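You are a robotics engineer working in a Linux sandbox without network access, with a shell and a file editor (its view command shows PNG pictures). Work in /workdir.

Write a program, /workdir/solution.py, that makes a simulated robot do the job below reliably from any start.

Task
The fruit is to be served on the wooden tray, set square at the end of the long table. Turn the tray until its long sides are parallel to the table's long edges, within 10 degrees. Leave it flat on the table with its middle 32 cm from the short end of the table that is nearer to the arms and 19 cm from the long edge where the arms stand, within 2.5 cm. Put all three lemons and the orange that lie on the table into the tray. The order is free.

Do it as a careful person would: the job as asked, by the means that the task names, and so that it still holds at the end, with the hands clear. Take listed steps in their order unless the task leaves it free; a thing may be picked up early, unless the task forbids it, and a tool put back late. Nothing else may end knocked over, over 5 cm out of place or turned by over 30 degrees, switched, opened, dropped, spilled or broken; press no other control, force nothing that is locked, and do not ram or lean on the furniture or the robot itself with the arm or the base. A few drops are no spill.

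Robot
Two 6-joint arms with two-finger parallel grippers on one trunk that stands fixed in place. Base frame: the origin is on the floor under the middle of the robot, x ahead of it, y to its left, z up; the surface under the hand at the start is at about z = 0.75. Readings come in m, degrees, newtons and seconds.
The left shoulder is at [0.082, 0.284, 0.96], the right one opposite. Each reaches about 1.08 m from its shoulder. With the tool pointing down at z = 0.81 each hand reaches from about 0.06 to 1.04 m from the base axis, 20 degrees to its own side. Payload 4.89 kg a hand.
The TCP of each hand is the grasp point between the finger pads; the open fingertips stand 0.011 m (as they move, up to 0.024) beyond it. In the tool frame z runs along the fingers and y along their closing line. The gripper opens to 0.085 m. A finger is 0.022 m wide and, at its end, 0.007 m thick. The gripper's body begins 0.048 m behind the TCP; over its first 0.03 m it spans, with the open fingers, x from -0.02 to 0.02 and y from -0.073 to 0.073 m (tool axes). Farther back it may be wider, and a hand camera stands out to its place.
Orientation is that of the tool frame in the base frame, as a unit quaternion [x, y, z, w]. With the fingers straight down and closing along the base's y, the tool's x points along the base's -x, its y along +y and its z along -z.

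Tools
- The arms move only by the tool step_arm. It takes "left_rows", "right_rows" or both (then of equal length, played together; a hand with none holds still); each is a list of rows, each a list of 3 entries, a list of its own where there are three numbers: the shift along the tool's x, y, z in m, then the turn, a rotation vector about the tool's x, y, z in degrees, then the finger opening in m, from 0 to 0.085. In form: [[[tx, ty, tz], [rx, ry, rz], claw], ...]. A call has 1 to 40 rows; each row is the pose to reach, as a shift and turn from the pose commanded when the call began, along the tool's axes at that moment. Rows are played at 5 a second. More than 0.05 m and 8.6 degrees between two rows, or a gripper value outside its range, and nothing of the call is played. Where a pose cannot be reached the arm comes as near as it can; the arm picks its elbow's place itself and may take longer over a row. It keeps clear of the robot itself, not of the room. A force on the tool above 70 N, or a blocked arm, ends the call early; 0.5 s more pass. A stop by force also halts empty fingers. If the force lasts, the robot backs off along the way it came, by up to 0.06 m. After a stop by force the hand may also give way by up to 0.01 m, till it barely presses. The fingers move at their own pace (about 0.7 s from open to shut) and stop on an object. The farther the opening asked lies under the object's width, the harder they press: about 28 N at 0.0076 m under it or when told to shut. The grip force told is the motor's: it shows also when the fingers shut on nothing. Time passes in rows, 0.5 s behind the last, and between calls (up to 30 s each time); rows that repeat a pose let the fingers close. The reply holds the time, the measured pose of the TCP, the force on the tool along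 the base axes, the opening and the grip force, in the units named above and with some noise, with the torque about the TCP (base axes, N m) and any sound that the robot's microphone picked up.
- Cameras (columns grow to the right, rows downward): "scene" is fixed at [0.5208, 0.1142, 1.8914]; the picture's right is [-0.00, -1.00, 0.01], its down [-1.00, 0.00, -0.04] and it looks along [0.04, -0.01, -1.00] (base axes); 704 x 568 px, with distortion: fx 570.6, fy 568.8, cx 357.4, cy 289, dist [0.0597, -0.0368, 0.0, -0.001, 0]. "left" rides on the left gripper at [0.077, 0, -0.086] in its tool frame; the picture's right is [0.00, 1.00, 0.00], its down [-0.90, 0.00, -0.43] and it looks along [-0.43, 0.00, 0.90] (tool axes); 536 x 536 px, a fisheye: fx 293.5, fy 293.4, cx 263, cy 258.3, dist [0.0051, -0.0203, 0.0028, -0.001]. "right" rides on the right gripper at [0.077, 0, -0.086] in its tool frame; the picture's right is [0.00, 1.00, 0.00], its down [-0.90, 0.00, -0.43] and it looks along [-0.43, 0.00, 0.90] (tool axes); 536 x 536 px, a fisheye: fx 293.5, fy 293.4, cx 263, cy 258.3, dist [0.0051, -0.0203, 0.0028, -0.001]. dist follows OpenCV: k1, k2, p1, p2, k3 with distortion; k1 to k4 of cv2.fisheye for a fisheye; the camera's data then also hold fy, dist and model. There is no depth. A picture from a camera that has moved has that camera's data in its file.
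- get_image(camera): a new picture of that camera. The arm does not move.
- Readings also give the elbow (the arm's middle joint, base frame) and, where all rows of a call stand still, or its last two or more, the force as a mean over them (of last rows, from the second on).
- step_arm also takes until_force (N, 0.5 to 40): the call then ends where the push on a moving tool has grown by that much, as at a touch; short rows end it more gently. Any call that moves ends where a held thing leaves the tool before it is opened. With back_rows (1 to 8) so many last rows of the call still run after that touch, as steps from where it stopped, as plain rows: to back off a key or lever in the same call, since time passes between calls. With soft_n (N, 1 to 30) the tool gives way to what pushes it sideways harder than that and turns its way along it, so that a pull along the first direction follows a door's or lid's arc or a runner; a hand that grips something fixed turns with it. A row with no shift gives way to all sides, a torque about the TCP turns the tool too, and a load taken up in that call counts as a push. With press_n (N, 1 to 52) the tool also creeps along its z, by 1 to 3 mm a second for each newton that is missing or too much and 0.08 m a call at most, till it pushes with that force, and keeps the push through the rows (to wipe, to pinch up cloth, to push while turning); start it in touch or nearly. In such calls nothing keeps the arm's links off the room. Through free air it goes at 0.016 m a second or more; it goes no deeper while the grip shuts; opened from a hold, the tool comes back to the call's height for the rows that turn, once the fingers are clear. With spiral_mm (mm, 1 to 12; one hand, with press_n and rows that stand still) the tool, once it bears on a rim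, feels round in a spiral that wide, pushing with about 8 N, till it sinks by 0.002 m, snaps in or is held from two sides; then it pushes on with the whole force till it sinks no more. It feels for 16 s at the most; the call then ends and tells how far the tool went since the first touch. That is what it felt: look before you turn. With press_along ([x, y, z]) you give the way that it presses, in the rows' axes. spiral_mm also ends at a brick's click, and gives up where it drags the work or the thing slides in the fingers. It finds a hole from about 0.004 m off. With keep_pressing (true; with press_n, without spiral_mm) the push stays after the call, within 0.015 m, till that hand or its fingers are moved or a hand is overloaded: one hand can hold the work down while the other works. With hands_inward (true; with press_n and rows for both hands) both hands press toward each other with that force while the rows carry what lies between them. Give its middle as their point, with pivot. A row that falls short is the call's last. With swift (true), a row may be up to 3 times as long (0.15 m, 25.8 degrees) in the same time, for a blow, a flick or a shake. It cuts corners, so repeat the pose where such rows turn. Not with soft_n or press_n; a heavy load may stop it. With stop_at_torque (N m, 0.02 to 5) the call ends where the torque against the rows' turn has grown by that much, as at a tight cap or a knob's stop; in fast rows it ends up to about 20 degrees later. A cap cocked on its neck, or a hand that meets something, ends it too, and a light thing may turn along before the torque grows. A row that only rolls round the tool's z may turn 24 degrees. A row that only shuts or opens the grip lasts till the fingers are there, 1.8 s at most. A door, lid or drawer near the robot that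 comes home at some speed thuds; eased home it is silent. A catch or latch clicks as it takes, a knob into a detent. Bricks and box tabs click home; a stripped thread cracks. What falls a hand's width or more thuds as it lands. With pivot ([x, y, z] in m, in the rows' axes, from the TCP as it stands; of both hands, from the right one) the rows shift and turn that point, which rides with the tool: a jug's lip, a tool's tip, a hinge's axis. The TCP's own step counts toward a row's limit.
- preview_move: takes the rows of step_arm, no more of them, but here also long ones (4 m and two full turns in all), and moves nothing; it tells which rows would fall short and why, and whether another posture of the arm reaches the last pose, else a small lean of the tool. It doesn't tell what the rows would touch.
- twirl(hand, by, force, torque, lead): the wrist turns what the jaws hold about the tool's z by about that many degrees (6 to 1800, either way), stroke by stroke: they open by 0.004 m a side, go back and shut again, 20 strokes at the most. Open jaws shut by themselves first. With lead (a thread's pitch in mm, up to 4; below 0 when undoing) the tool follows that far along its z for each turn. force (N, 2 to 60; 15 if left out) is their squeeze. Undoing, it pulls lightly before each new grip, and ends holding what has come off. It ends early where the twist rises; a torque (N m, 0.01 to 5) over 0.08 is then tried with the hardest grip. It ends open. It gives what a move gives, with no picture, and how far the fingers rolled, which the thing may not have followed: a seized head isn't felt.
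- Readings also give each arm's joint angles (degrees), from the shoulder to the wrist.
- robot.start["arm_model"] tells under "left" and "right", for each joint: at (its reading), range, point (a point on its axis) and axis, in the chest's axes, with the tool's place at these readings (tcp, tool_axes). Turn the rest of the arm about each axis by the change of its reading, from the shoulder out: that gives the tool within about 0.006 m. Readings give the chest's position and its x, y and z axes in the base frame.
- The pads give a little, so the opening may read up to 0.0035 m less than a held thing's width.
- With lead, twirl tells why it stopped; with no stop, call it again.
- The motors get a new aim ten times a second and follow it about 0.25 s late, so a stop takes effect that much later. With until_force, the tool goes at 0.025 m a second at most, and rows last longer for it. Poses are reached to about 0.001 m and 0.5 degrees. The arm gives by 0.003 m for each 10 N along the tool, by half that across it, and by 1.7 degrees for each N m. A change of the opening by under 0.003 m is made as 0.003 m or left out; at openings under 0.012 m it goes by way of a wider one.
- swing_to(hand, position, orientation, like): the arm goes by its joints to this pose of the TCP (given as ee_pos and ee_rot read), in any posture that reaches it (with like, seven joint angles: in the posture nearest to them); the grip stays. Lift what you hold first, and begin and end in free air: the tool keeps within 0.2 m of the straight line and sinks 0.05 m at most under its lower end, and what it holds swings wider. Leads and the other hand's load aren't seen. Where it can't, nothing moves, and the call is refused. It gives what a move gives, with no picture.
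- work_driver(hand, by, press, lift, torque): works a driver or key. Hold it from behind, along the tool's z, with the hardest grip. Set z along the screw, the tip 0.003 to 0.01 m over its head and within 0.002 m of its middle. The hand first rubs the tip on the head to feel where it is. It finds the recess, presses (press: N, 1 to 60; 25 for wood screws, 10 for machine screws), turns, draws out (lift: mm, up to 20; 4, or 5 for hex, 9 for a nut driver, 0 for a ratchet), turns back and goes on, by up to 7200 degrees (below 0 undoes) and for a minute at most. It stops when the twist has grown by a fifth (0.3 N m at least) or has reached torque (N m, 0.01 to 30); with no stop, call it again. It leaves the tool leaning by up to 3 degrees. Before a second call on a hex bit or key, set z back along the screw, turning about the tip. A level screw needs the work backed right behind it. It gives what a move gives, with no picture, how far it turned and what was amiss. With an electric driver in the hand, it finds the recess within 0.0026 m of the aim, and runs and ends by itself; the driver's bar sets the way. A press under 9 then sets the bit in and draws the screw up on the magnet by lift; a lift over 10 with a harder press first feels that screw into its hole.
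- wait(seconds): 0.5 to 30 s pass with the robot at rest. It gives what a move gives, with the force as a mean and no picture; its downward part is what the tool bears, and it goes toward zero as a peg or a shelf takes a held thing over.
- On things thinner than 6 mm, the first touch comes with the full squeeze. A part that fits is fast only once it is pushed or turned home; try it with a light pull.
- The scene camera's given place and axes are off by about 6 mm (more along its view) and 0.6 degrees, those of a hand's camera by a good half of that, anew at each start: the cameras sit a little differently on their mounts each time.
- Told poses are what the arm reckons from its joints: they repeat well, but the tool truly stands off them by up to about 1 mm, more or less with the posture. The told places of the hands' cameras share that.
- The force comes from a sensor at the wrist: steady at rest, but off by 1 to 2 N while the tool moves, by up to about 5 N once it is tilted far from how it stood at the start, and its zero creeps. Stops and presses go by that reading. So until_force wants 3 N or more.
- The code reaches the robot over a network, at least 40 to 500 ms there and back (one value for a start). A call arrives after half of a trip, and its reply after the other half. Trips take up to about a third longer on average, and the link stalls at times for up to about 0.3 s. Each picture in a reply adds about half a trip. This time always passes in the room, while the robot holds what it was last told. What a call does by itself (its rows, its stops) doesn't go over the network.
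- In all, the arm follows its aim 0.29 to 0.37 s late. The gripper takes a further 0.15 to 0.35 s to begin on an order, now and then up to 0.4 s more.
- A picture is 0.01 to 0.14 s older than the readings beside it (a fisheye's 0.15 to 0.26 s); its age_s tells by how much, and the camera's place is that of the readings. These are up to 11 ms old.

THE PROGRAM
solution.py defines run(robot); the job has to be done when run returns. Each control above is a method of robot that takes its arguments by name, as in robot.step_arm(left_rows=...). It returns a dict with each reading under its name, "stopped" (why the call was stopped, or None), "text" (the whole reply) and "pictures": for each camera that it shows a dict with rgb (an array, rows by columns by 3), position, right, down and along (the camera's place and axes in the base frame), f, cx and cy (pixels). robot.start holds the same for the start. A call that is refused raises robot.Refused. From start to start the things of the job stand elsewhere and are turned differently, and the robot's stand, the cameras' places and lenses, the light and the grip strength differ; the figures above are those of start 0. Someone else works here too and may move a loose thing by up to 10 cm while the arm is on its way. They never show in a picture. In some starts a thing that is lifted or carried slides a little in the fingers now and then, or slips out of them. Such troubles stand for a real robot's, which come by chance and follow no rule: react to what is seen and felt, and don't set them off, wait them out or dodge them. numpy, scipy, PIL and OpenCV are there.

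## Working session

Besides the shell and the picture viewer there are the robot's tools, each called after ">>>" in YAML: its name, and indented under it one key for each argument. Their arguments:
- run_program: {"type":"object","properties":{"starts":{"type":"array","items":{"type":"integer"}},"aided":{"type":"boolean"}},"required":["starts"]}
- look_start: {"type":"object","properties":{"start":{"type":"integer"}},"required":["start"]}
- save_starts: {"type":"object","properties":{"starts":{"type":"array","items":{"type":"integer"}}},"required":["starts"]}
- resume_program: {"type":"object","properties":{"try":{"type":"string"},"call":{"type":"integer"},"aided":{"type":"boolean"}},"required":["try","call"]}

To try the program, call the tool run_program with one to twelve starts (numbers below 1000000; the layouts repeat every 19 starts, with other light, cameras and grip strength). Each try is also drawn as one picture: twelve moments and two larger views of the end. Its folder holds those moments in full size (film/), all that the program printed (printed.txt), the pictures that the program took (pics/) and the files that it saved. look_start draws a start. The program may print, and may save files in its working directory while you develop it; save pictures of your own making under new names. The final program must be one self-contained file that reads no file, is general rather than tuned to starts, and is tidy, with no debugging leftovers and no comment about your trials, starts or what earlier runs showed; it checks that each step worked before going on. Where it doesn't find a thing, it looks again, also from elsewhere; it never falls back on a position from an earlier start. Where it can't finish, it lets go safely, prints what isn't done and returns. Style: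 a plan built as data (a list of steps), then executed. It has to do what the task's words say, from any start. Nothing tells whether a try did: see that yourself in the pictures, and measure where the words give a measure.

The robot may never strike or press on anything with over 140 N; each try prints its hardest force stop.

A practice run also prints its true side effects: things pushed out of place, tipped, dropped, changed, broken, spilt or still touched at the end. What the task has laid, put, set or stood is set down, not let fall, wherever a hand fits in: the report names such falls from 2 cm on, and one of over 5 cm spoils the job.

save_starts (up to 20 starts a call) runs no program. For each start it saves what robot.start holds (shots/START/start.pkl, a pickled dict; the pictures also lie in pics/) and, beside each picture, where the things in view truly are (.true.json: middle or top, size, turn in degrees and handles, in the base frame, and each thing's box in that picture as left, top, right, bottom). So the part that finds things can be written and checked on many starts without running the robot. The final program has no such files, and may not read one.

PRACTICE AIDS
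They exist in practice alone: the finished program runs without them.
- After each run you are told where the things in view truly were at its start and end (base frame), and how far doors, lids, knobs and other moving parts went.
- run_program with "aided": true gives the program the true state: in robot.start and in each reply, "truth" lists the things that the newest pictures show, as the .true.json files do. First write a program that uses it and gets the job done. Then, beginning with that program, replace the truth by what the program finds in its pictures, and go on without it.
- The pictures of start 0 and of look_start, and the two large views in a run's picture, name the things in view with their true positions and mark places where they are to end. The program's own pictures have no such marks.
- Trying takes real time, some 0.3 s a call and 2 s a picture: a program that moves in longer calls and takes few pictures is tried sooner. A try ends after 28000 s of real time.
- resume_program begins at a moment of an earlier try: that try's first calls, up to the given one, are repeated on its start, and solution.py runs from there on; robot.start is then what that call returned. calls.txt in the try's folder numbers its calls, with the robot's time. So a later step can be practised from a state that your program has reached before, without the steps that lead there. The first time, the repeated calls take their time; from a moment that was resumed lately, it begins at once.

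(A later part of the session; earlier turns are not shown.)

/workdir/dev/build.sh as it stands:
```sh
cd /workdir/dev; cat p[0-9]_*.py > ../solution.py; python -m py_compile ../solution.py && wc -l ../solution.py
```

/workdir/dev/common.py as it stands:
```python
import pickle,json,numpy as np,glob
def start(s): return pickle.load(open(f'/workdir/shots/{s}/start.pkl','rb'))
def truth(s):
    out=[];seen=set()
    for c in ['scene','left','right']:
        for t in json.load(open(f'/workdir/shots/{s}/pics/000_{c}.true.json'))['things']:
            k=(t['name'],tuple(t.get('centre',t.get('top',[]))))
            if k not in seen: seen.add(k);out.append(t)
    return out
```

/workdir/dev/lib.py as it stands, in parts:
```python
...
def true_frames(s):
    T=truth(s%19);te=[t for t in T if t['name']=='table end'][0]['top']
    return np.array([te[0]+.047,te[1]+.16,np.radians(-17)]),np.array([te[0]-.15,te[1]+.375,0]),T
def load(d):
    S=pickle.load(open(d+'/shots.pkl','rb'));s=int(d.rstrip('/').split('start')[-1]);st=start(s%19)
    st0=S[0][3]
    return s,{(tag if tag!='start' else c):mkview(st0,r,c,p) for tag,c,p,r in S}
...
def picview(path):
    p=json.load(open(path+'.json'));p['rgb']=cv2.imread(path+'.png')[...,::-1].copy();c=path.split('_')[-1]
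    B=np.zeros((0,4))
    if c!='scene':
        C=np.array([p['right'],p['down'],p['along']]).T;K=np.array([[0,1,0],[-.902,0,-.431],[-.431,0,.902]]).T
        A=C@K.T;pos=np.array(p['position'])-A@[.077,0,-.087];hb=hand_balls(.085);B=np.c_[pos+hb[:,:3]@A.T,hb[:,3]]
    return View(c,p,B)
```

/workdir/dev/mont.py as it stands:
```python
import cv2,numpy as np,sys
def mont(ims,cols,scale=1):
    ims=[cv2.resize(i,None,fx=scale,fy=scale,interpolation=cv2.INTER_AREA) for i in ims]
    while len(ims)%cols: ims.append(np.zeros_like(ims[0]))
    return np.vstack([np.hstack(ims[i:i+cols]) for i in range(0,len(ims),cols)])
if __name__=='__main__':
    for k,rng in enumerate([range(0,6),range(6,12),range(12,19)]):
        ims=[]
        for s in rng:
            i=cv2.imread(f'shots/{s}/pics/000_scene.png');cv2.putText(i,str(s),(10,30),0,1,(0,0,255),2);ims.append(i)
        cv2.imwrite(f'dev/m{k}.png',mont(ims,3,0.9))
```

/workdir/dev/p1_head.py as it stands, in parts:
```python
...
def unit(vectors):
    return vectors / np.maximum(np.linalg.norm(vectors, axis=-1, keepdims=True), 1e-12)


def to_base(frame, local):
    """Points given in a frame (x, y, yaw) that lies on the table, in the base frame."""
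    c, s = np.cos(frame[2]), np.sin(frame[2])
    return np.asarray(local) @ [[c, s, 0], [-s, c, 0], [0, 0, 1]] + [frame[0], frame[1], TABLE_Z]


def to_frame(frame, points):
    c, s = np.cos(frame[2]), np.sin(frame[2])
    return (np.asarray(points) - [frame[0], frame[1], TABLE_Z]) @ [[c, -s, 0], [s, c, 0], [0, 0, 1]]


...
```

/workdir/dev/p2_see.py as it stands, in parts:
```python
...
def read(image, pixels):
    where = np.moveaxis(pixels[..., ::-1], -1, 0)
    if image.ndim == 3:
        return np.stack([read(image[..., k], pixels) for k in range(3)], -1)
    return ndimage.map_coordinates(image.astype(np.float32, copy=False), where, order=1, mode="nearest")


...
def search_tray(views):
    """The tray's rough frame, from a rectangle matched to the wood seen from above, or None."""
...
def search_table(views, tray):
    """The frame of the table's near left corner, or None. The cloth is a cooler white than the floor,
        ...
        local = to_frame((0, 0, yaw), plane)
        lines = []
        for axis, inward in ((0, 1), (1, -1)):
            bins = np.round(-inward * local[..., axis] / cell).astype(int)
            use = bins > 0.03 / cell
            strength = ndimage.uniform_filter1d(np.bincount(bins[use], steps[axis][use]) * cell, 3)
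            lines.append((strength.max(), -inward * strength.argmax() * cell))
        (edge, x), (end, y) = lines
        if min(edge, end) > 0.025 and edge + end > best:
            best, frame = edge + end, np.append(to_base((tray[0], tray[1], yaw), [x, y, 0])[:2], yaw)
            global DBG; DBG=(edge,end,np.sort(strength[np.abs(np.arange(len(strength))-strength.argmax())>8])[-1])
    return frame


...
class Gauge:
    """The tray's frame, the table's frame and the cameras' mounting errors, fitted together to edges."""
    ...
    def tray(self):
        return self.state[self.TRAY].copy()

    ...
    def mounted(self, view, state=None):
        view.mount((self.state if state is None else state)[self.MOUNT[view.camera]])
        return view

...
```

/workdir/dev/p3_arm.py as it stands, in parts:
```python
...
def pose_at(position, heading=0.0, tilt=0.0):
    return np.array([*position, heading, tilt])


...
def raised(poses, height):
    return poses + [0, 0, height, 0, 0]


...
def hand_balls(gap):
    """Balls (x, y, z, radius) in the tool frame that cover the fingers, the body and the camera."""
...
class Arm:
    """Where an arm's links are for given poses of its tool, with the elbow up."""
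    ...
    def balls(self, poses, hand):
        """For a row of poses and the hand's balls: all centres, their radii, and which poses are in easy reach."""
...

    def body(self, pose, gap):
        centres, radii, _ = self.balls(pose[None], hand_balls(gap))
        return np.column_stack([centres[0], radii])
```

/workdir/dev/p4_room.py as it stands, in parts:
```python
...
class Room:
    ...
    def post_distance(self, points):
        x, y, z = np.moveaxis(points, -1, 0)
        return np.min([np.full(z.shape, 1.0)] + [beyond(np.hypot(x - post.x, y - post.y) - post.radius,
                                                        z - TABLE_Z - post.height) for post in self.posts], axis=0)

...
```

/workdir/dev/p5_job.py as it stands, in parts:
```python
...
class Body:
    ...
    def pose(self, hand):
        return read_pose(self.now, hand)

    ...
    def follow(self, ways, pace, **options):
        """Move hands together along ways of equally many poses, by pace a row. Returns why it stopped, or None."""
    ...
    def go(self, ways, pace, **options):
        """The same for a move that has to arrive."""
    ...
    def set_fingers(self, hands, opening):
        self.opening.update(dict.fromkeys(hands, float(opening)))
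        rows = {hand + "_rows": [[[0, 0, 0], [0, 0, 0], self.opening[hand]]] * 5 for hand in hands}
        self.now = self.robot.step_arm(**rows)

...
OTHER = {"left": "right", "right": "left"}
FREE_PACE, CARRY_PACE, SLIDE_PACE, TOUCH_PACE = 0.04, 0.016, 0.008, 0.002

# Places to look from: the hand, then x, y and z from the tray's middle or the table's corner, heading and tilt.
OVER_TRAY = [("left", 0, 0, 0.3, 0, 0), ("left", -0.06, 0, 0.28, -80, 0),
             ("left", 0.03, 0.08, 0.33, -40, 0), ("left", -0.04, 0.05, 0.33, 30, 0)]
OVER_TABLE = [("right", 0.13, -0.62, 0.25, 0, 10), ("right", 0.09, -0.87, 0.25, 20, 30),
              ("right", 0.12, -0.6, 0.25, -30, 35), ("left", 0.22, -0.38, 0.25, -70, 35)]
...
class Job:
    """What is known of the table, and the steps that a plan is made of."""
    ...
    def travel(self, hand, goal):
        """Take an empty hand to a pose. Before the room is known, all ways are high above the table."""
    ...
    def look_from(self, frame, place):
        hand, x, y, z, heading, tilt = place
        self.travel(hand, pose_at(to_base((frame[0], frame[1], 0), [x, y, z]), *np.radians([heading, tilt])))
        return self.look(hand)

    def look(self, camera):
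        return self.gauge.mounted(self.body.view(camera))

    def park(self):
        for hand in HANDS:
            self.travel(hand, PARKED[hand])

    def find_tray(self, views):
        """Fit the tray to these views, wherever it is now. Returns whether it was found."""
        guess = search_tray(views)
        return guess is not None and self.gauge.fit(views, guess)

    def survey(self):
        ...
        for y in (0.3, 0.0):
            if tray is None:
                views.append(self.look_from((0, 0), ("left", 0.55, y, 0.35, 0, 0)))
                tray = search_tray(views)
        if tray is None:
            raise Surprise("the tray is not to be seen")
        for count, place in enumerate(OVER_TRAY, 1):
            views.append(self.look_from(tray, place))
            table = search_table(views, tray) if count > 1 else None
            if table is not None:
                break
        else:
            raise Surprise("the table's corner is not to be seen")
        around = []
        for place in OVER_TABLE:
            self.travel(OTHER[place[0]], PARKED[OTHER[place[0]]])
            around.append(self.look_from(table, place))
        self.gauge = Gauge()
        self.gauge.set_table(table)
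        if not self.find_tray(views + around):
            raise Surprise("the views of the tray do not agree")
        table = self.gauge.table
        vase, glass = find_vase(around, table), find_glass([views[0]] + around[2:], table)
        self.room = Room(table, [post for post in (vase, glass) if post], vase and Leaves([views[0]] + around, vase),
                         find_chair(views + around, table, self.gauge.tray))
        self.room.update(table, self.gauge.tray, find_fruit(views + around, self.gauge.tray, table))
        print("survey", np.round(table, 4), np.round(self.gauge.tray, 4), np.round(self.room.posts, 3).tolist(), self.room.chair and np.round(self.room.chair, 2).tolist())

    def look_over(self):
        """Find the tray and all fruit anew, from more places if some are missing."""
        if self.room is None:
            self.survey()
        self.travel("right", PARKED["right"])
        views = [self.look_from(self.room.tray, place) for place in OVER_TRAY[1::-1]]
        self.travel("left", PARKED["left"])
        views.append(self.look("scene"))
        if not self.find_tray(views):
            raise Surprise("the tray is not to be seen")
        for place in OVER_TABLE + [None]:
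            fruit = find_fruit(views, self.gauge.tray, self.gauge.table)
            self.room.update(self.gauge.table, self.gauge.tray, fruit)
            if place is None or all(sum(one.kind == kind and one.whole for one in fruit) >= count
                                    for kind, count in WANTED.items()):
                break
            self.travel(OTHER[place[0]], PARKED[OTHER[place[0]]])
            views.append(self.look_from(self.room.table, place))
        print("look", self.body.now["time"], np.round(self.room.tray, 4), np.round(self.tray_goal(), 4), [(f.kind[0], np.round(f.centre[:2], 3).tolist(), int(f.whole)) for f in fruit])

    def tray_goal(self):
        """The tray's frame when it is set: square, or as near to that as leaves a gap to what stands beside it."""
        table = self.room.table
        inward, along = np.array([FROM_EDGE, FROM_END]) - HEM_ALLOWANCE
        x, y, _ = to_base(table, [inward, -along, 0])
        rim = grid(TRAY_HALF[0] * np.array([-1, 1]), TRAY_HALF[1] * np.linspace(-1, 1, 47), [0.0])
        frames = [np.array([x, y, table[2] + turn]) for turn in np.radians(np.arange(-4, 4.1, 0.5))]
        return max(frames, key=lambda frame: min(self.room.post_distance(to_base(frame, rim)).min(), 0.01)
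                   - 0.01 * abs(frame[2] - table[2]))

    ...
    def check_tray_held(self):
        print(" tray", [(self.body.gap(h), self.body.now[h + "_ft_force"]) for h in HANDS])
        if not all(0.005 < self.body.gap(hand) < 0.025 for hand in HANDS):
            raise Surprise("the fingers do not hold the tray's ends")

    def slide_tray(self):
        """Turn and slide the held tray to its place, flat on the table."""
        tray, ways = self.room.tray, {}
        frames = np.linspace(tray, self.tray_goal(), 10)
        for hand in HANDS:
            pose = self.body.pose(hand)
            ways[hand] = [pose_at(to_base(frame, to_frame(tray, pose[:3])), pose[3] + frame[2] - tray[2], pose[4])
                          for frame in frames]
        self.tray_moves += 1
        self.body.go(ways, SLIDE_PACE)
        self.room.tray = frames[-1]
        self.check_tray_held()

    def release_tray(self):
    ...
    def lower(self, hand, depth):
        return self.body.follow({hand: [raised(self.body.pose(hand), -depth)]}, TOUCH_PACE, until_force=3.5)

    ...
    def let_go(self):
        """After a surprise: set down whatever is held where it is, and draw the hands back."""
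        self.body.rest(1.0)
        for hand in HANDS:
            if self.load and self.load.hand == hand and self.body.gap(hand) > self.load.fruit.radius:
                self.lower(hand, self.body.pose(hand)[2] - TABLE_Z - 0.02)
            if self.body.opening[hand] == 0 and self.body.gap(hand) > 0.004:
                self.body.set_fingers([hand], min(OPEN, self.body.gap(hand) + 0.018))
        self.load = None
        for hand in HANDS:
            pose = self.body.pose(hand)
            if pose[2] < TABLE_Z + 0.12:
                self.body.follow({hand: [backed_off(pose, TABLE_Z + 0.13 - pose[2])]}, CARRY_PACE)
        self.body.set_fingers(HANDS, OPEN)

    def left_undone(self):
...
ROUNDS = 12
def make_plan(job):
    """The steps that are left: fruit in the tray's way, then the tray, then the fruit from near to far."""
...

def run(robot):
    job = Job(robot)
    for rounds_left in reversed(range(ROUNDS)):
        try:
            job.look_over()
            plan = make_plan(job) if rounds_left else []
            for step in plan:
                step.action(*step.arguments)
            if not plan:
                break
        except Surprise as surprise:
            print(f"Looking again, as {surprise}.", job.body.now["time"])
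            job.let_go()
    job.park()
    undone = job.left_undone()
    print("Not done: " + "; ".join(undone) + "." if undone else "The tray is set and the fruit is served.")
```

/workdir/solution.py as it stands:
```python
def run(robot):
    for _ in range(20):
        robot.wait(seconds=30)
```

View /workdir/dev/a.png

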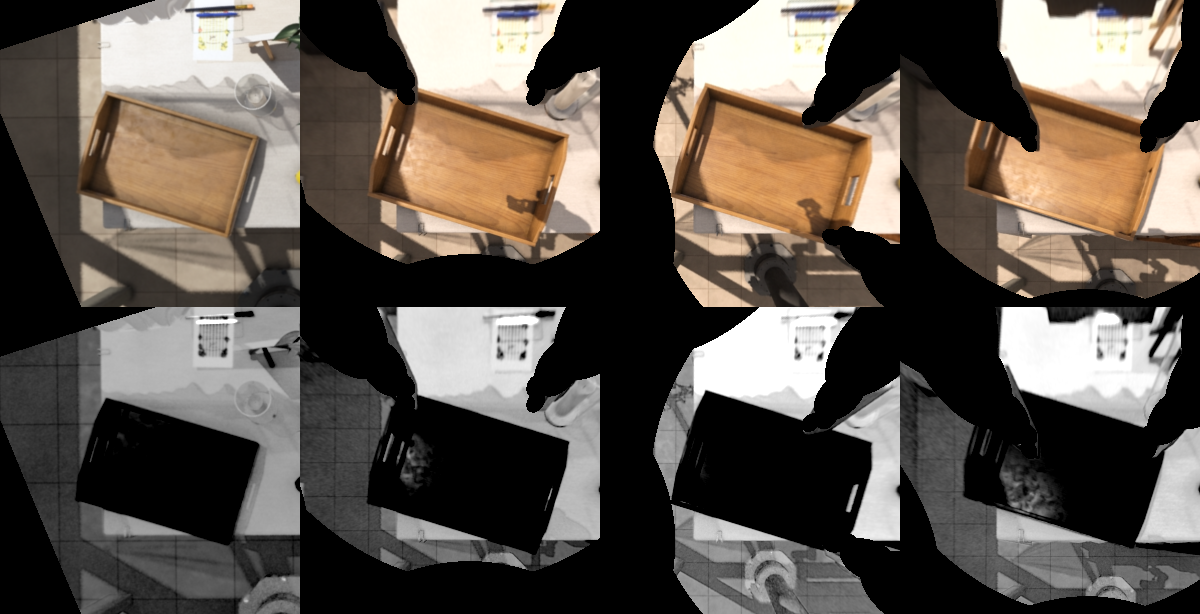

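```bash
cd /workdir/dev; cat > t6.py <<'E'
import lib
from lib import *
np.set_printoptions(precision=1,suppress=True,linewidth=160)
k=np.array([1000,1000,57.3])
for n in list(range(19,31))+[38]:
    tt,tb,T=true_frames(n)
    V=load(f'../runs/004_start{n}')[1] if n<38 else {a:picview('../runs/005_start38/pics/'+k) for a,k in(('S','004_scene'),('L1','006_left'),('L2','009_left'))}
    o=[]
    for keys in (['S','L1','L2'],[k for k in ['S','L1','L2','left'] if k in V]):
        vs=[V[c] for c in keys]
        g=Gauge();[g.mounted(v) for v in vs];ok=g.fit(vs,search_tray(vs))
        f=search_table(vs,g.tray)
        o.append('None' if f is None else f'{ok} {(f-tb)*k} {np.array(lib.DBG)*100}')
    print(n,*o,sep=' | ')
E
python t6.py
```

```text
19 | True [ 3.3 -1.9  0.8] [47.3 23.   0.2] | True [3.5 1.1 0.8] [51.1 32.   0.2]
20 | True [-0.9  1.3  0.8] [36.2  6.8  0.1] | True [5.2 3.4 0. ] [36.8 13.1  0.1]
21 | True [6.3 0.8 0. ] [39.  21.8  0.2] | True [6.8 0.6 0. ] [51.  32.1  4.4]
22 | True [ 1.3 -3.7  0.8] [46.1 18.1  1.6] | True [ 1.6 -3.6  0.8] [52.5 18.2  2.8]
23 | True [4.5 1.7 0. ] [43.6 23.2  0.4] | True [4.4 1.6 0. ] [44.  34.9  6.3]
24 | True [ 2.  -0.2  0.8] [43.8 13.8  0.1] | True [ 2.  -0.4  0.8] [44.4 14.   0. ]
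25 | True [4.9 4.6 0. ] [39.5 38.8  0.1] | True [-0.9 -1.   0.8] [44.7 38.7  0.7]
26 | True [4.4 4.1 0. ] [39.7 19.4  1.4] | True [4.1 4.1 0. ] [43.5 18.6  2.7]
27 | True [ 1.8 -2.8  0.8] [45.2  9.2  0.2] | True [-1.  -0.1  0.8] [51.  26.2  0.1]
28 | True [5.1 1.5 0. ] [39.7 13.2  0.2] | True [5.2 1.2 0. ] [39.9 24.9  0.6]
29 | True [ 5.  -1.4  0. ] [39.5 23.1  0.1] | True [ 5.1 -1.7  0. ] [41.3 33.8  9. ]
30 | True [0.6 1.9 0.8] [44.   8.3  0.1] | True [0.8 1.8 0.8] [42.1  8.6  0.1]
38 | True [2.3 3.4 0.8] [40.2  7.4  1.1] | True [2.3 3.4 0.8] [40.2  7.4  1.1]
```

```bash
cd /workdir/dev; python - <<'E'
import re
s=open('p2_see.py').read()
s=s.replace('''            global DBG; DBG=(edge,end,np.sort(strength[np.abs(np.arange(len(strength))-strength.argmax())>8])[-1])
''','''            global DBG; DBG=(edge,end,np.sort(strength[np.abs(np.arange(len(strength))-strength.argmax())>8])[-1])  # DBG
''').replace("min(edge, end) > 0.025","min(edge, end) > 0.05")
open('p2_see.py','w').write(s)
s=open('p5_job.py').read()
s=s.replace('''OVER_TRAY = [("left", 0, 0, 0.3, 0, 0), ("left", -0.06, 0, 0.28, -80, 0),
             ("left", 0.03, 0.08, 0.33, -40, 0), ("left", -0.04, 0.05, 0.33, 30, 0)]''',
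'''OVER_TRAY = [("left", -0.06, 0, 0.28, -80, 0), ("left", 0, 0, 0.3, 0, 0), ("left", 0.17, 0.06, 0.3, -60, -15),
             ("left", 0.1, 0.1, 0.3, 0, 0), ("left", -0.04, 0.05, 0.33, 30, 0)]''')
s=s.replace('''            table = search_table(views, tray) if count > 1 else None
''','''            self.gauge = Gauge()
            table = search_table(views, self.gauge.tray) if count > 2 and self.find_tray(views) else None
''')
s=s.replace("for place in OVER_TRAY[1::-1]]","for place in OVER_TRAY[:2]]")
s=s.replace("self.room.post_distance(to_base(frame, rim)).min(), 0.01)","self.room.post_distance(to_base(frame, rim)).min(), 0.015)")
s=s.replace('''        """Turn and slide the held tray to its place, flat on the table."""''','''        """Lift the held tray just clear of the cloth, turn and carry it to its place, and set it down."""''')
s=s.replace('''            ways[hand] = [pose_at(to_base(frame, to_frame(tray, pose[:3])), pose[3] + frame[2] - tray[2], pose[4])
                          for frame in frames]
        self.tray_moves += 1
        self.body.go(ways, SLIDE_PACE)
        self.room.tray = frames[-1]
        self.check_tray_held()
''','''            ways[hand] = np.array([pose_at(to_base(frame, to_frame(tray, pose[:3])), pose[3] + frame[2] - tray[2], pose[4])
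                                   for frame in frames])
        self.tray_moves += 1
        self.body.go({hand: raised(way, TRAY_LIFT) for hand, way in ways.items()}, TRAY_PACE)
        self.check_tray_held()
        self.body.follow({hand: way[-1:] for hand, way in ways.items()}, TOUCH_PACE, until_force=12)
        self.room.tray = frames[-1]
        self.check_tray_held()
''')
s=s.replace("slide_tray","move_tray").replace("SLIDE_PACE","TRAY_PACE")
s=s.replace("TOUCH_PACE = 0.04, 0.016, 0.008, 0.002\n","TOUCH_PACE = 0.04, 0.016, 0.008, 0.002\nTRAY_LIFT = 0.01\n")
a=s.index("def run(robot)")
s=s[:a]+'''def run(robot):
    job = Job(robot)
    for rounds_left in reversed(range(ROUNDS)):
        try:
            job.let_go()
            job.look_over()
            plan = make_plan(job) if rounds_left else []
            for step in plan:
                step.action(*step.arguments)
            if not plan:
                break
        except Surprise as surprise:
            print(f"Looking again, as {surprise}.")
    try:
        job.let_go()
        job.park()
    except Surprise as surprise:
        print(f"The hands are not parked, as {surprise}.")
    undone = job.left_undone()
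    print("Not done: " + "; ".join(undone) + "." if undone else "The tray is set and the fruit is served.")
'''
s=s.replace('''"""After a surprise: set down whatever is held where it is, and draw the hands back."""''','''"""Set down whatever is still held where it is, and draw the hands back."""''')
s=s.replace("        self.look(hand)\n        self.body.set_fingers([hand], 0)","        self.look(hand)  # DBG\n        self.body.set_fingers([hand], 0)")
s=re.sub(r'(?m)^(\s+)print\(("survey"|"look"|" )(.*)$',r'\1log(\2\3  # DBG',s)
open('p5_job.py','w').write(s)
open('q_debug.py','w').write('''

_CLOCK = [0.0]
def log(*a):
    with open("log.txt", "a") as f:
        print(f"{_CLOCK[0]:6.1f}", *a, file=f)

class _Spy:
    def __init__(self, robot):
        self._r, self.start, self.Refused, self._seen, self._n = robot, robot.start, robot.Refused, {}, 0
        self._note(robot.start)
    def _note(self, r):
        _CLOCK[0] = r.get("time", _CLOCK[0])
        if r.get("stopped"): log("   STOP", r["stopped"])
        for line in r.get("text", "").splitlines():
            if any(w in line.lower() for w in ("sound", "thud", "heard", "click")): log("   TEXT", line[:200])
        truth = r.get("truth") or []
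        if isinstance(truth, dict): truth = [t for v in truth.values() for t in (v if isinstance(v, list) else [v])]
        for t in truth:
            p = t.get("middle") or t.get("top")
            if p is None: continue
            old = self._seen.setdefault(t["name"], [])
            if old and min(np.linalg.norm(np.subtract(p, q)) for q in old) > 0.004: log("   MOVED", t["name"], np.round(p, 3), t.get("turn"))
            old.append(p)
    def __getattr__(self, name):
        def call(**kw):
            r = getattr(self._r, name)(**kw)
            self._n += 1
            self._note(r)
            return r
        return call

_run, _print = run, print
def print(*a, **k):
    _print(*a, **k)
    if not k: log("PRINT", *a)
def run(robot):
    _run(_Spy(robot))
''')
open('build.sh','w').write('''cd /workdir/dev
if [ "$1" = final ]; then cat p[0-9]_*.py | grep -v '# DBG$' > ../solution.py; else cat p[0-9]_*.py q_debug.py > ../solution.py; fi
python -m py_compile ../solution.py && wc -l ../solution.py
''')
s=open('lib.py').read()
if 'def log' not in s: open('lib.py','a').write('def log(*a): print(*a)\n')
E
sed -i 's/^        log("survey", /        log("survey", np.round(DBG, 2), /' p5_job.py; grep -n "DBG" p*.py | cut -c1-110; sh build.sh; python -c "
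import json;print(json.load(open('/workdir/shots/0/pics/000_scene.true.json')) if 0 else open('/workdir/shots/0/pics/000_scene.true.json').read()[:900])"
```

```text
p2_see.py:157:            global DBG; DBG=(edge,end,np.sort(strength[np.abs(np.arange(len(strength))-strength.
p5_job.py:161:        log("survey", np.round(DBG, 2), np.round(table, 4), np.round(self.gauge.tray, 4), np.rou
p5_job.py:181:        log("look", self.body.now["time"], np.round(self.room.tray, 4), np.round(self.tray_goal(
p5_job.py:220:            log(" grip tray", np.round(self.room.tray, 4))  # DBG
p5_job.py:232:        log(" tray", [(self.body.gap(h), self.body.now[h + "_ft_force"]) for h in HANDS])  # DBG
p5_job.py:266:        log(" grasp", fruit.kind, np.round(fruit.centre, 3), round(fruit.radius, 4), round(np.de
p5_job.py:284:        log(" close", np.round(closer.centre, 4), round(closer.radius, 4), round(np.degrees(clos
p5_job.py:302:        self.look(hand)  # DBG
p5_job.py:309:        log(" held", self.body.now["time"], self.body.gap(hand), self.body.now[hand + "_ft_force
p5_job.py:325:        log(" down", touched)  # DBG
1181 ../solution.py
{"time_s": 0.0, "things": [{"name": "wooden tray", "centre": [0.737, 0.36, 0.783], "size": [0.46, 0.31, 0.062], "yaw": -107.0, "tilt": 0, "foot_top_z": [0.75, 0.815], "handles": [[0.802, 0.574, 0.809], [0.671, 0.145, 0.806]], "box": [77, 86, 361, 312]}, {"name": "table end", "top": [0.69, 0.2, 0.75], "size": [0.5, 0.24], "yaw": -90.0}, {"name": "lemon", "centre": [0.816, -0.216, 0.775], "size": [0.066, 0.05, 0.05], "yaw": -50.0, "tilt": 0, "foot_top_z": [0.75, 0.8], "box": [504, 148, 533, 176]}, {"name": "tray", "top": [0.737, 0.36, 0.761], "size": [0.428, 0.278], "yaw": -107.0}, {"name": "lemon", "centre": [0.652, -0.036, 0.776], "size": [0.069, 0.052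, 0.052], "yaw": 176.0, "tilt": 0, "foot_top_z": [0.75, 0.802], "box": [415, 225, 442, 262]}, {"name": "lemon", "centre": [0.62, -0.234, 0.778], "size": [0.072, 0.056, 0.056], "yaw": -90.0, "tilt": 0, "foot_top_z": [0.75, 0.806], "box": [51
```

```bash
cd /workdir/dev; sed -i 's/p = t.get("middle") or t.get("top")/p = t.get("centre")/; s/t.get("turn")/t.get("yaw")/' q_debug.py; sh build.sh
```

```text
1181 ../solution.py
```

>>> run_program:
  starts: [38,39,40]
  aided: true

```text
start 38: the program ran to its end; ended at 258 s after 112 calls; force stops 0; side effects: none; picture: runs/007_start38/film.png
truly, at the start (base frame, m): wooden tray middle [0.737, 0.36, 0.783], turned -107.0 degrees; table end top [0.69, 0.2, 0.75], turned -90.0 degrees; lemon middle [0.816, -0.216, 0.775], turned -50.0 degrees; tray top [0.737, 0.36, 0.761], turned -107.0 degrees; lemon middle [0.652, -0.036, 0.776], turned 176.0 degrees; lemon middle [0.62, -0.234, 0.778], turned -90.0 degrees; orange middle [0.897, -0.089, 0.784], turned -123.0 degrees; sketched canvas middle [0.781, -0.467, 0.891], turned -94.0 degrees; tied ruscus bunch middle [0.942, -0.196, 1.038], turned -90.0 degrees; table easel middle [0.774, -0.462, 0.855], turned -94.0 degrees; glass vase middle [0.911, -0.213, 0.842], turned -90.0 degrees; easel back leg middle [0.816, -0.465, 0.85], turned to 26.0 degrees (shut 0.0, open 26.0); linen placemat middle [0.725, -0.502, 0.751], its own corners [[0.611, -0.343, 0.751], [0.613, -0.663, 0.751], [0.839, -0.661, 0.751], [0.837, -0.341, 0.751]], 100% lying open; half burnt candle middle [0.935, -0.522, 0.892], turned -70.0 degrees
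truly, at the end (base frame, m): wooden tray middle [0.737, 0.36, 0.783], turned -107.0 degrees; table end top [0.69, 0.2, 0.75], turned -90.0 degrees; lemon middle [0.816, -0.216, 0.775], turned -50.0 degrees; tray top [0.737, 0.36, 0.761], turned -107.0 degrees; lemon middle [0.652, -0.036, 0.776], turned 176.0 degrees; lemon middle [0.62, -0.234, 0.778], turned -90.0 degrees; orange middle [0.897, -0.089, 0.784], turned -123.0 degrees; sketched canvas middle [0.781, -0.467, 0.891], turned -94.0 degrees; paper slip middle [0.642, -0.622, 0.755], its own corners [[0.636, -0.602, 0.756], [0.636, -0.641, 0.755], [0.649, -0.641, 0.755], [0.649, -0.602, 0.756]], 100% lying open; ball pen middle [0.655, -0.63, 0.76], turned -82.0 degrees; flat paint brush middle [0.666, -0.632, 0.76], turned 97.0 degrees; table easel middle [0.774, -0.462, 0.855], turned -94.0 degrees; glass palette middle [0.671, -0.616, 0.753], turned -88.0 degrees; linen placemat middle [0.725, -0.502, 0.751], its own corners [[0.611, -0.343, 0.751], [0.613, -0.663, 0.751], [0.839, -0.661, 0.751], [0.837, -0.341, 0.751]], 100% lying open
truly, parts that move: easel back leg turns from 0 (shut) to 26 (open) degrees: 26 at the start, 26 to 26 on the way, 26 at the end; wing nut turns from -180 (shut) to 0 (open) degrees: -0 at the start, -0 to -0 on the way, -0 at the end
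Looking again, as the left hand fell short.
Looking again, as the left hand fell short.
Looking again, as the left hand fell short.
Looking again, as the left hand fell short.
Looking again, as the left hand fell short.
Looking again, as the left hand fell short.
Looking again, as the left hand fell short.
Looking again, as the left hand fell short.
Looking again, as the left hand fell short.
Looking again, as the left hand fell short.
Looking again, as the left hand fell short.
Looking again, as the left hand fell short.
Not done: nothing was moved, since the tray and the table were not found.

start 39: the program ran to its end; ended at 232 s after 112 calls; force stops 0; side effects: none; picture: runs/007_start39/film.png
truly, at the start (base frame, m): wooden tray middle [0.787, 0.31, 0.783], turned -107.0 degrees; table end top [0.74, 0.15, 0.75], turned -90.0 degrees; lemon middle [0.866, -0.266, 0.775], turned -50.0 degrees; tray top [0.787, 0.31, 0.761], turned -107.0 degrees; lemon middle [0.629, -0.122, 0.776], turned -146.0 degrees; lemon middle [0.67, -0.284, 0.778], turned -90.0 degrees; orange middle [0.947, -0.139, 0.784], turned -123.0 degrees; sketched canvas middle [0.831, -0.517, 0.891], turned -94.0 degrees; table easel middle [0.824, -0.512, 0.855], turned -94.0 degrees
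truly, at the end (base frame, m): wooden tray middle [0.787, 0.31, 0.783], turned -107.0 degrees; table end top [0.74, 0.15, 0.75], turned -90.0 degrees; lemon middle [0.866, -0.266, 0.775], turned -50.0 degrees; tray top [0.787, 0.31, 0.761], turned -107.0 degrees; lemon middle [0.629, -0.122, 0.776], turned -146.0 degrees; lemon middle [0.67, -0.284, 0.778], turned -90.0 degrees; orange middle [0.947, -0.139, 0.784], turned -123.0 degrees
Looking again, as the left hand fell short.
Looking again, as the left hand fell short.
Looking again, as the left hand fell short.
Looking again, as the left hand fell short.
Looking again, as the left hand fell short.
Looking again, as the left hand fell short.
Looking again, as the left hand fell short.
Looking again, as the left hand fell short.
Looking again, as the left hand fell short.
Looking again, as the left hand fell short.
Looking again, as the left hand fell short.
Looking again, as the left hand fell short.
Not done: nothing was moved, since the tray and the table were not found.

start 40: the program ran to its end; ended at 229 s after 112 calls; force stops 0; side effects: none; picture: runs/007_start40/film.png
truly, at the start (base frame, m): wooden tray middle [0.787, 0.26, 0.783], turned -107.0 degrees; table end top [0.74, 0.1, 0.75], turned -90.0 degrees; lemon middle [0.866, -0.316, 0.775], turned -50.0 degrees; tray top [0.787, 0.26, 0.761], turned -107.0 degrees; lemon middle [0.752, -0.123, 0.776], turned 81.0 degrees; lemon middle [0.642, -0.186, 0.778], turned -170.0 degrees; orange middle [0.947, -0.189, 0.784], turned -123.0 degrees; tied ruscus bunch middle [0.992, -0.296, 1.038], turned -90.0 degrees; glass vase middle [0.961, -0.313, 0.842], turned -90.0 degrees; sketched canvas middle [0.831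, -0.567, 0.891], turned -94.0 degrees; table easel middle [0.824, -0.562, 0.855], turned -94.0 degrees; easel back leg middle [0.866, -0.565, 0.85], turned to 26.0 degrees (shut 0.0, open 26.0)
truly, at the end (base frame, m): wooden tray middle [0.787, 0.26, 0.783], turned -107.0 degrees; table end top [0.74, 0.1, 0.75], turned -90.0 degrees; lemon middle [0.866, -0.316, 0.775], turned -50.0 degrees; tray top [0.787, 0.26, 0.761], turned -107.0 degrees; lemon middle [0.752, -0.123, 0.776], turned 81.0 degrees; lemon middle [0.642, -0.186, 0.778], turned -170.0 degrees; orange middle [0.947, -0.189, 0.784], turned -123.0 degrees
truly, parts that move: easel back leg turns from 0 (shut) to 26 (open) degrees: 26 at the start, 14.5 to 26 on the way, 14.5 at the end
Looking again, as the left hand fell short.
Looking again, as the left hand fell short.
Looking again, as the left hand fell short.
Looking again, as the left hand fell short.
Looking again, as the left hand fell short.
Looking again, as the left hand fell short.
Looking again, as the left hand fell short.
Looking again, as the left hand fell short.
Looking again, as the left hand fell short.
Looking again, as the left hand fell short.
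Looking again, as the left hand fell short.
Looking again, as the left hand fell short.
Not done: nothing was moved, since the tray and the table were not found.
```

```bash
cd /workdir/runs; head -20 007_start40/calls.txt | cut -c1-260; cat 007_start40/log.txt | head -20; ls 007_start40 007_start40/pics | head -30; python - <<'E'
import sys;sys.path.insert(0,'/workdir/dev')
from lib import *
for s in (0,1,2):
    st=start(s);print(st['right_ee_pos'],st['left_ee_pos'])
st=start(0)
for r in st['arm_model']['left']['range']:print(r)
E
```

```text
1 1.6 s wait
2 3.3 s step_arm
3 6.5 s step_arm
4 9.4 s step_arm
5 9.5 s get_image
6 13.8 s step_arm
7 13.9 s get_image
8 17.9 s step_arm
9 18.1 s get_image
10 20.2 s step_arm
11 21.8 s wait
12 23.5 s step_arm
13 27.7 s step_arm
14 27.9 s get_image
15 32.1 s step_arm
16 32.3 s get_image
17 36.3 s step_arm
18 36.5 s get_image
19 38.6 s step_arm
20 40.2 s wait
   0.0    MOVED lemon [ 0.752 -0.123  0.776] 81.0
   0.0    MOVED lemon [ 0.642 -0.186  0.778] -170.0
  20.2    MOVED sketched canvas [ 1.116 -0.043  0.891] 97.0
  20.2    MOVED easel back leg [ 1.099 -0.045  0.85 ] None
  20.2 PRINT Looking again, as the left hand fell short.
  38.6 PRINT Looking again, as the left hand fell short.
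  56.9 PRINT Looking again, as the left hand fell short.
  74.9 PRINT Looking again, as the left hand fell short.
  93.3 PRINT Looking again, as the left hand fell short.
 111.7 PRINT Looking again, as the left hand fell short.
 129.8 PRINT Looking again, as the left hand fell short.
 148.4 PRINT Looking again, as the left hand fell short.
 166.6 PRINT Looking again, as the left hand fell short.
 184.9 PRINT Looking again, as the left hand fell short.
 203.2 PRINT Looking again, as the left hand fell short.
 221.5 PRINT Looking again, as the left hand fell short.
 229.0 PRINT Not done: nothing was moved, since the tray and the table were not found.
007_start40:
calls.txt
film
film.png
log.txt
pics
printed.txt
solution.py

007_start40/pics:
000_left.json
000_left.png
000_right.json
000_right.png
000_scene.json
000_scene.png
006_scene.json
006_scene.png
008_left.json
008_left.png
011_left.json
011_left.png
017_scene.json
017_scene.png
019_left.json
019_left.png
022_left.json
022_left.png
028_scene.json
028_scene.png
[0.6632, -0.2356, 1.0663] [0.5725, 0.365, 0.9916]
[0.5507, -0.2634, 1.0685] [0.6107, 0.3083, 1.0902]
[0.5675, -0.2171, 1.0217] [0.6516, 0.211, 1.0711]
[-170.0, 170.0]
[-95.0, 112.0]
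[0.0, 0.0]
[2.0, 164.0]
[-66.0, 273.0]
[-170.0, 170.0]
[-175.0, 175.0]
```

View /workdir/runs/007_start40/film.png

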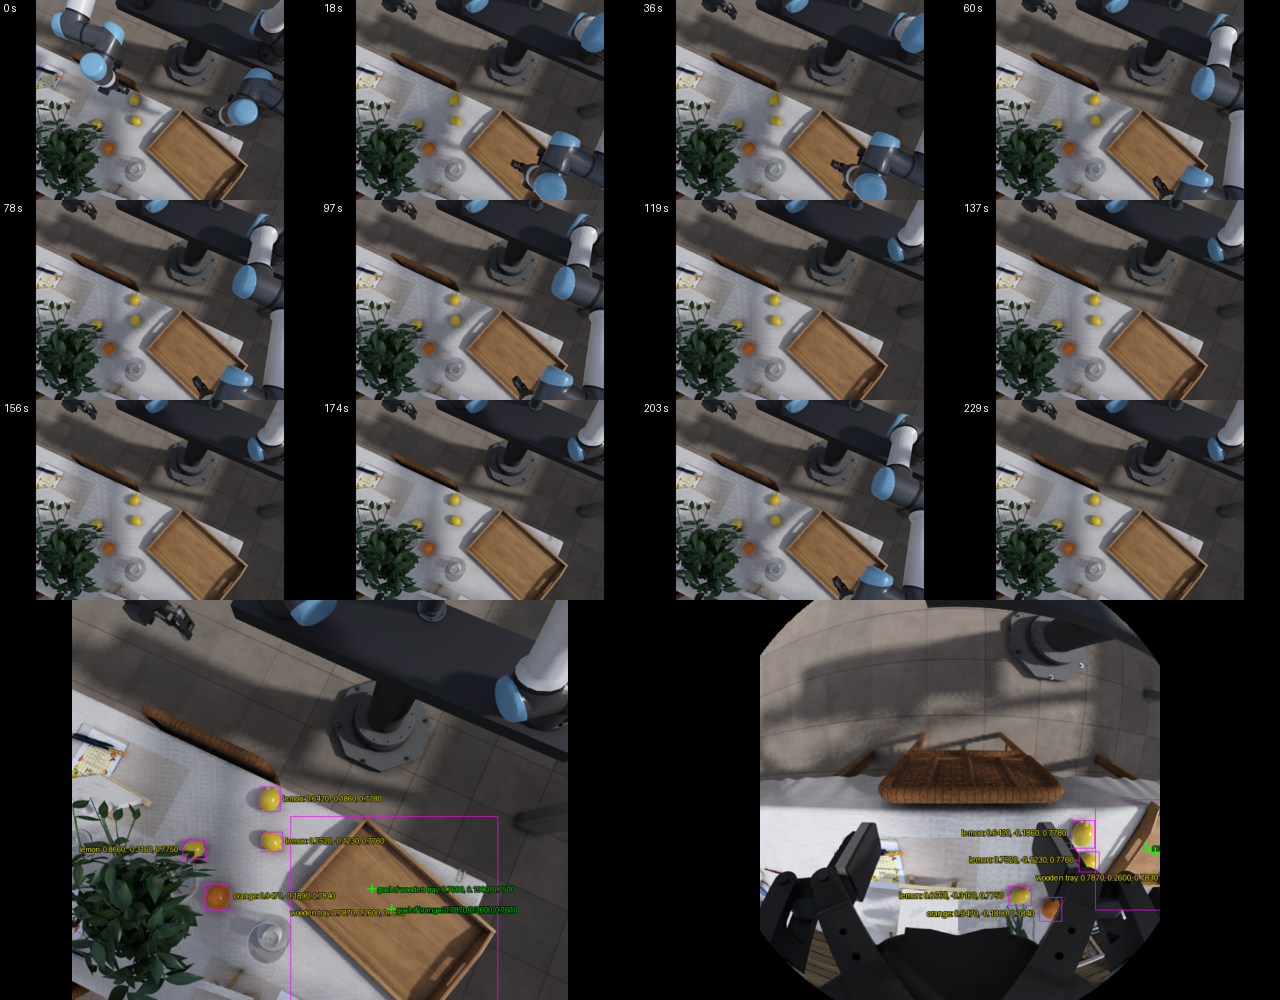

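```bash
cd /workdir; python - <<'E'
import json,glob
seen=set()
for f in sorted(glob.glob('shots/*/pics/*.true.json')+glob.glob('runs/007*/pics/*.true.json')):
    for t in json.load(open(f))['things']:
        if 'leg' in t['name']:
            k=json.dumps({a:b for a,b in t.items() if a not in('box','size','handles','foot_top_z')})
            if k not in seen: seen.add(k);print(f,k[:250])
E
sed -n 1,12p runs/007_start38/log.txt
```

```text
shots/0/pics/000_left.true.json {"name": "easel back leg", "centre": [0.816, -0.465, 0.85], "moves": "turns", "axis": [-0.06, -1.0, 0.0], "pivot": [0.801, -0.464, 0.937], "now": 26.0, "shut_open": [0.0, 26.0]}
shots/11/pics/000_left.true.json {"name": "easel back leg", "centre": [0.866, -0.565, 0.85], "moves": "turns", "axis": [-0.06, -1.0, 0.0], "pivot": [0.851, -0.564, 0.937], "now": 26.0, "shut_open": [0.0, 26.0]}
shots/14/pics/000_left.true.json {"name": "easel back leg", "centre": [0.816, -0.515, 0.85], "moves": "turns", "axis": [-0.06, -1.0, 0.0], "pivot": [0.801, -0.514, 0.937], "now": 26.0, "shut_open": [0.0, 26.0]}
shots/16/pics/000_left.true.json {"name": "easel back leg", "centre": [0.866, -0.465, 0.85], "moves": "turns", "axis": [-0.06, -1.0, 0.0], "pivot": [0.851, -0.464, 0.937], "now": 26.0, "shut_open": [0.0, 26.0]}
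shots/17/pics/000_left.true.json {"name": "easel back leg", "centre": [0.766, -0.515, 0.85], "moves": "turns", "axis": [-0.06, -1.0, 0.0], "pivot": [0.751, -0.514, 0.937], "now": 26.0, "shut_open": [0.0, 26.0]}
shots/5/pics/000_left.true.json {"name": "easel back leg", "centre": [0.866, -0.515, 0.85], "moves": "turns", "axis": [-0.06, -1.0, 0.0], "pivot": [0.851, -0.514, 0.937], "now": 26.0, "shut_open": [0.0, 26.0]}
shots/6/pics/000_left.true.json {"name": "easel back leg", "centre": [1.049, 0.055, 0.85], "moves": "turns", "axis": [-0.12, 0.99, 0.0], "pivot": [1.046, 0.055, 0.937], "now": 14.5, "shut_open": [0.0, 26.0]}
shots/7/pics/000_left.true.json {"name": "easel back leg", "centre": [0.766, -0.465, 0.85], "moves": "turns", "axis": [-0.06, -1.0, 0.0], "pivot": [0.751, -0.464, 0.937], "now": 26.0, "shut_open": [0.0, 26.0]}
   0.0    MOVED lemon [ 0.652 -0.036  0.776] 176.0
   0.0    MOVED lemon [ 0.62  -0.234  0.778] -90.0
  14.8    MOVED half burnt candle [0.925 0.093 0.803] -70.0
  23.1 PRINT Looking again, as the left hand fell short.
  43.4 PRINT Looking again, as the left hand fell short.
  64.2 PRINT Looking again, as the left hand fell short.
  84.8 PRINT Looking again, as the left hand fell short.
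 105.7 PRINT Looking again, as the left hand fell short.
 126.4 PRINT Looking again, as the left hand fell short.
 146.9 PRINT Looking again, as the left hand fell short.
 167.5 PRINT Looking again, as the left hand fell short.
 188.1 PRINT Looking again, as the left hand fell short.
```

```bash
cd /workdir/dev; python - <<'E'
s=open('p3_arm.py').read()
s=s.replace('''    def body(self, pose, gap):''','''    def within_reach(self, pose):
        """The pose, drawn toward the shoulder as far as needed."""
        poses = pose + np.outer(np.arange(0, 0.3, 0.01), np.append(unit(self.shoulder[:2] - pose[:2]), [0, 0, 0]))
        return poses[self.balls(poses, hand_balls(OPEN))[2].argmax()]

    def body(self, pose, gap):''')
open('p3_arm.py','w').write(s)
s=open('p5_job.py').read()
s=s.replace('''        self.travel(hand, pose_at(to_base((frame[0], frame[1], 0), [x, y, z]), *np.radians([heading, tilt])))
''','''        pose = pose_at(to_base((frame[0], frame[1], 0), [x, y, z]), *np.radians([heading, tilt]))
        self.travel(hand, self.body.arms[hand].within_reach(pose))
''')
s=s.replace('("left", 0.17, 0.06, 0.3, -60, -15)','("left", 0.15, 0.09, 0.28, -40, 0)').replace('("left", 0.1, 0.1, 0.3, 0, 0)','("left", 0.08, 0.12, 0.3, 10, 10)')
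open('p5_job.py','w').write(s)
s=open('q_debug.py').read()
s=s.replace('if old and min','if old and _CLOCK[0] > 0 and t["name"] in ("lemon", "orange", "wooden tray", "glass vase", "half burnt candle", "tied ruscus bunch") and min')
open('q_debug.py','w').write(s)
E
python - <<'E'
import sys;sys.path.insert(0,'/workdir/dev')
from lib import *
st=start(0);A={h:Arm(st,h) for h in HANDS}
for fr,pl in (((.787,.36),OVER_TRAY),((.595,.476),OVER_TABLE)):
  for hand,x,y,z,h,t in pl:
    p=pose_at(to_base((*fr,0),[x,y,z]),*np.radians([h,t]));print(np.round(p,2),np.round(A[hand].within_reach(p)-p,2))
E
sh build.sh
```

```text
[ 0.73  0.36  1.03 -1.4   0.  ] [0. 0. 0. 0. 0.]
[0.79 0.36 1.05 0.   0.  ] [0. 0. 0. 0. 0.]
[ 0.94  0.45  1.03 -0.7   0.  ] [-0.03 -0.    0.    0.    0.  ]
[0.87 0.48 1.05 0.17 0.17] [0. 0. 0. 0. 0.]
[0.75 0.41 1.08 0.52 0.  ] [0. 0. 0. 0. 0.]
[ 0.72 -0.14  1.    0.    0.17] [0. 0. 0. 0. 0.]
[ 0.68 -0.39  1.    0.35  0.52] [0. 0. 0. 0. 0.]
[ 0.72 -0.12  1.   -0.52  0.61] [0. 0. 0. 0. 0.]
[ 0.82  0.1   1.   -1.22  0.61] [0. 0. 0. 0. 0.]
1187 ../solution.py
```

>>> run_program:
  starts: [38,40]
  aided: true

```text
start 38: the program ran to its end; ended at 312 s after 117 calls; force stops 0; side effects: none; picture: runs/008_start38/film.png
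truly, at the start (base frame, m): wooden tray middle [0.737, 0.36, 0.783], turned -107.0 degrees; table end top [0.69, 0.2, 0.75], turned -90.0 degrees; lemon middle [0.816, -0.216, 0.775], turned -50.0 degrees; tray top [0.737, 0.36, 0.761], turned -107.0 degrees; lemon middle [0.652, -0.036, 0.776], turned 176.0 degrees; lemon middle [0.62, -0.234, 0.778], turned -90.0 degrees; orange middle [0.897, -0.089, 0.784], turned -123.0 degrees; sketched canvas middle [0.781, -0.467, 0.891], turned -94.0 degrees; tied ruscus bunch middle [0.942, -0.196, 1.038], turned -90.0 degrees; table easel middle [0.774, -0.462, 0.855], turned -94.0 degrees; glass vase middle [0.911, -0.213, 0.842], turned -90.0 degrees; easel back leg middle [0.816, -0.465, 0.85], turned to 26.0 degrees (shut 0.0, open 26.0); linen placemat middle [0.725, -0.502, 0.751], its own corners [[0.611, -0.343, 0.751], [0.613, -0.663, 0.751], [0.839, -0.661, 0.751], [0.837, -0.341, 0.751]], 100% lying open; half burnt candle middle [0.935, -0.522, 0.892], turned -70.0 degrees
truly, at the end (base frame, m): wooden tray middle [0.721, 0.274, 0.781], turned -94.0 degrees; table end top [0.69, 0.2, 0.75], turned -90.0 degrees; lemon middle [0.777, 0.132, 0.784], turned -65.0 degrees; tray top [0.721, 0.274, 0.759], turned -94.0 degrees; lemon middle [0.662, 0.353, 0.785], turned -179.0 degrees; lemon middle [0.656, 0.201, 0.787], turned -110.0 degrees; orange middle [0.781, 0.287, 0.793], turned -152.0 degrees; sketched canvas middle [0.781, -0.467, 0.891], turned -94.0 degrees; paper slip middle [0.642, -0.622, 0.755], its own corners [[0.636, -0.602, 0.756], [0.636, -0.641, 0.755], [0.649, -0.641, 0.755], [0.649, -0.602, 0.756]], 100% lying open; ball pen middle [0.655, -0.63, 0.76], turned -82.0 degrees; flat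 paint brush middle [0.666, -0.632, 0.76], turned 97.0 degrees; table easel middle [0.774, -0.462, 0.855], turned -94.0 degrees; glass palette middle [0.671, -0.616, 0.753], turned -88.0 degrees; linen placemat middle [0.725, -0.502, 0.751], its own corners [[0.611, -0.343, 0.751], [0.613, -0.663, 0.751], [0.839, -0.661, 0.751], [0.837, -0.341, 0.751]], 100% lying open
truly, parts that move: easel back leg turns from 0 (shut) to 26 (open) degrees: 26 at the start, 14.5 to 26 on the way, 14.5 at the end; wing nut turns from -180 (shut) to 0 (open) degrees: -0 at the start, -0 to -0 on the way, -0 at the end; easel back leg turns from 0 (shut) to 26 (open) degrees: 26 at the start, 26 to 26 on the way, 26 at the end; easel back leg turns from 0 (shut) to 26 (open) degrees: 14.5 at the start, 14.5 to 14.5 on the way, 14.5 at the end
Looking again, as a move was stopped: stopped in row 22 (left hand): the force on the tool changed by as much as was asked; the commanded pose now lies on the row's line, as far along as the tool got.
The tray is set and the fruit is served.

start 40: the program ran to its end; ended at 328 s after 132 calls; force stops 0; side effects: orange broken; lemon broken; picture: runs/008_start40/film.png
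truly, at the start (base frame, m): wooden tray middle [0.787, 0.26, 0.783], turned -107.0 degrees; table end top [0.74, 0.1, 0.75], turned -90.0 degrees; lemon middle [0.866, -0.316, 0.775], turned -50.0 degrees; tray top [0.787, 0.26, 0.761], turned -107.0 degrees; lemon middle [0.752, -0.123, 0.776], turned 81.0 degrees; lemon middle [0.642, -0.186, 0.778], turned -170.0 degrees; orange middle [0.947, -0.189, 0.784], turned -123.0 degrees; tied ruscus bunch middle [0.992, -0.296, 1.038], turned -90.0 degrees; glass vase middle [0.961, -0.313, 0.842], turned -90.0 degrees; sketched canvas middle [0.831, -0.567, 0.891], turned -94.0 degrees; table easel middle [0.824, -0.562, 0.855], turned -94.0 degrees; easel back leg middle [0.866, -0.565, 0.85], turned to 26.0 degrees (shut 0.0, open 26.0)
truly, at the end (base frame, m): wooden tray middle [0.77, 0.174, 0.781], turned -94.0 degrees; table end top [0.74, 0.1, 0.75], turned -90.0 degrees; lemon middle [0.84, 0.277, 0.784], turned 34.0 degrees; tray top [0.77, 0.174, 0.759], turned -94.0 degrees; lemon middle [0.767, 0.13, 0.785], turned 65.0 degrees; lemon middle [0.71, 0.251, 0.787], turned -180.0 degrees; orange middle [0.817, 0.037, 0.791], turned -112.0 degrees
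truly, parts that move: easel back leg turns from 0 (shut) to 26 (open) degrees: 26 at the start, 14.5 to 26 on the way, 14.5 at the end; wing nut turns from -180 (shut) to 0 (open) degrees: -0 at the start, -0 to -0 on the way, -0 at the end; easel back leg turns from 0 (shut) to 26 (open) degrees: 26 at the start, 26 to 26 on the way, 26 at the end; easel back leg turns from 0 (shut) to 26 (open) degrees: 14.5 at the start, 14.5 to 14.5 on the way, 14.5 at the end
Looking again, as a move was stopped: stopped in row 22 (right hand): the force on the tool changed by as much as was asked; the commanded pose now lies on the row's line, as far along as the tool got.
Looking again, as a move was stopped: stopped in row 23 (right hand): the force on the tool changed by as much as was asked; the commanded pose now lies on the row's line, as far along as the tool got.
The tray is set and the fruit is served.
```

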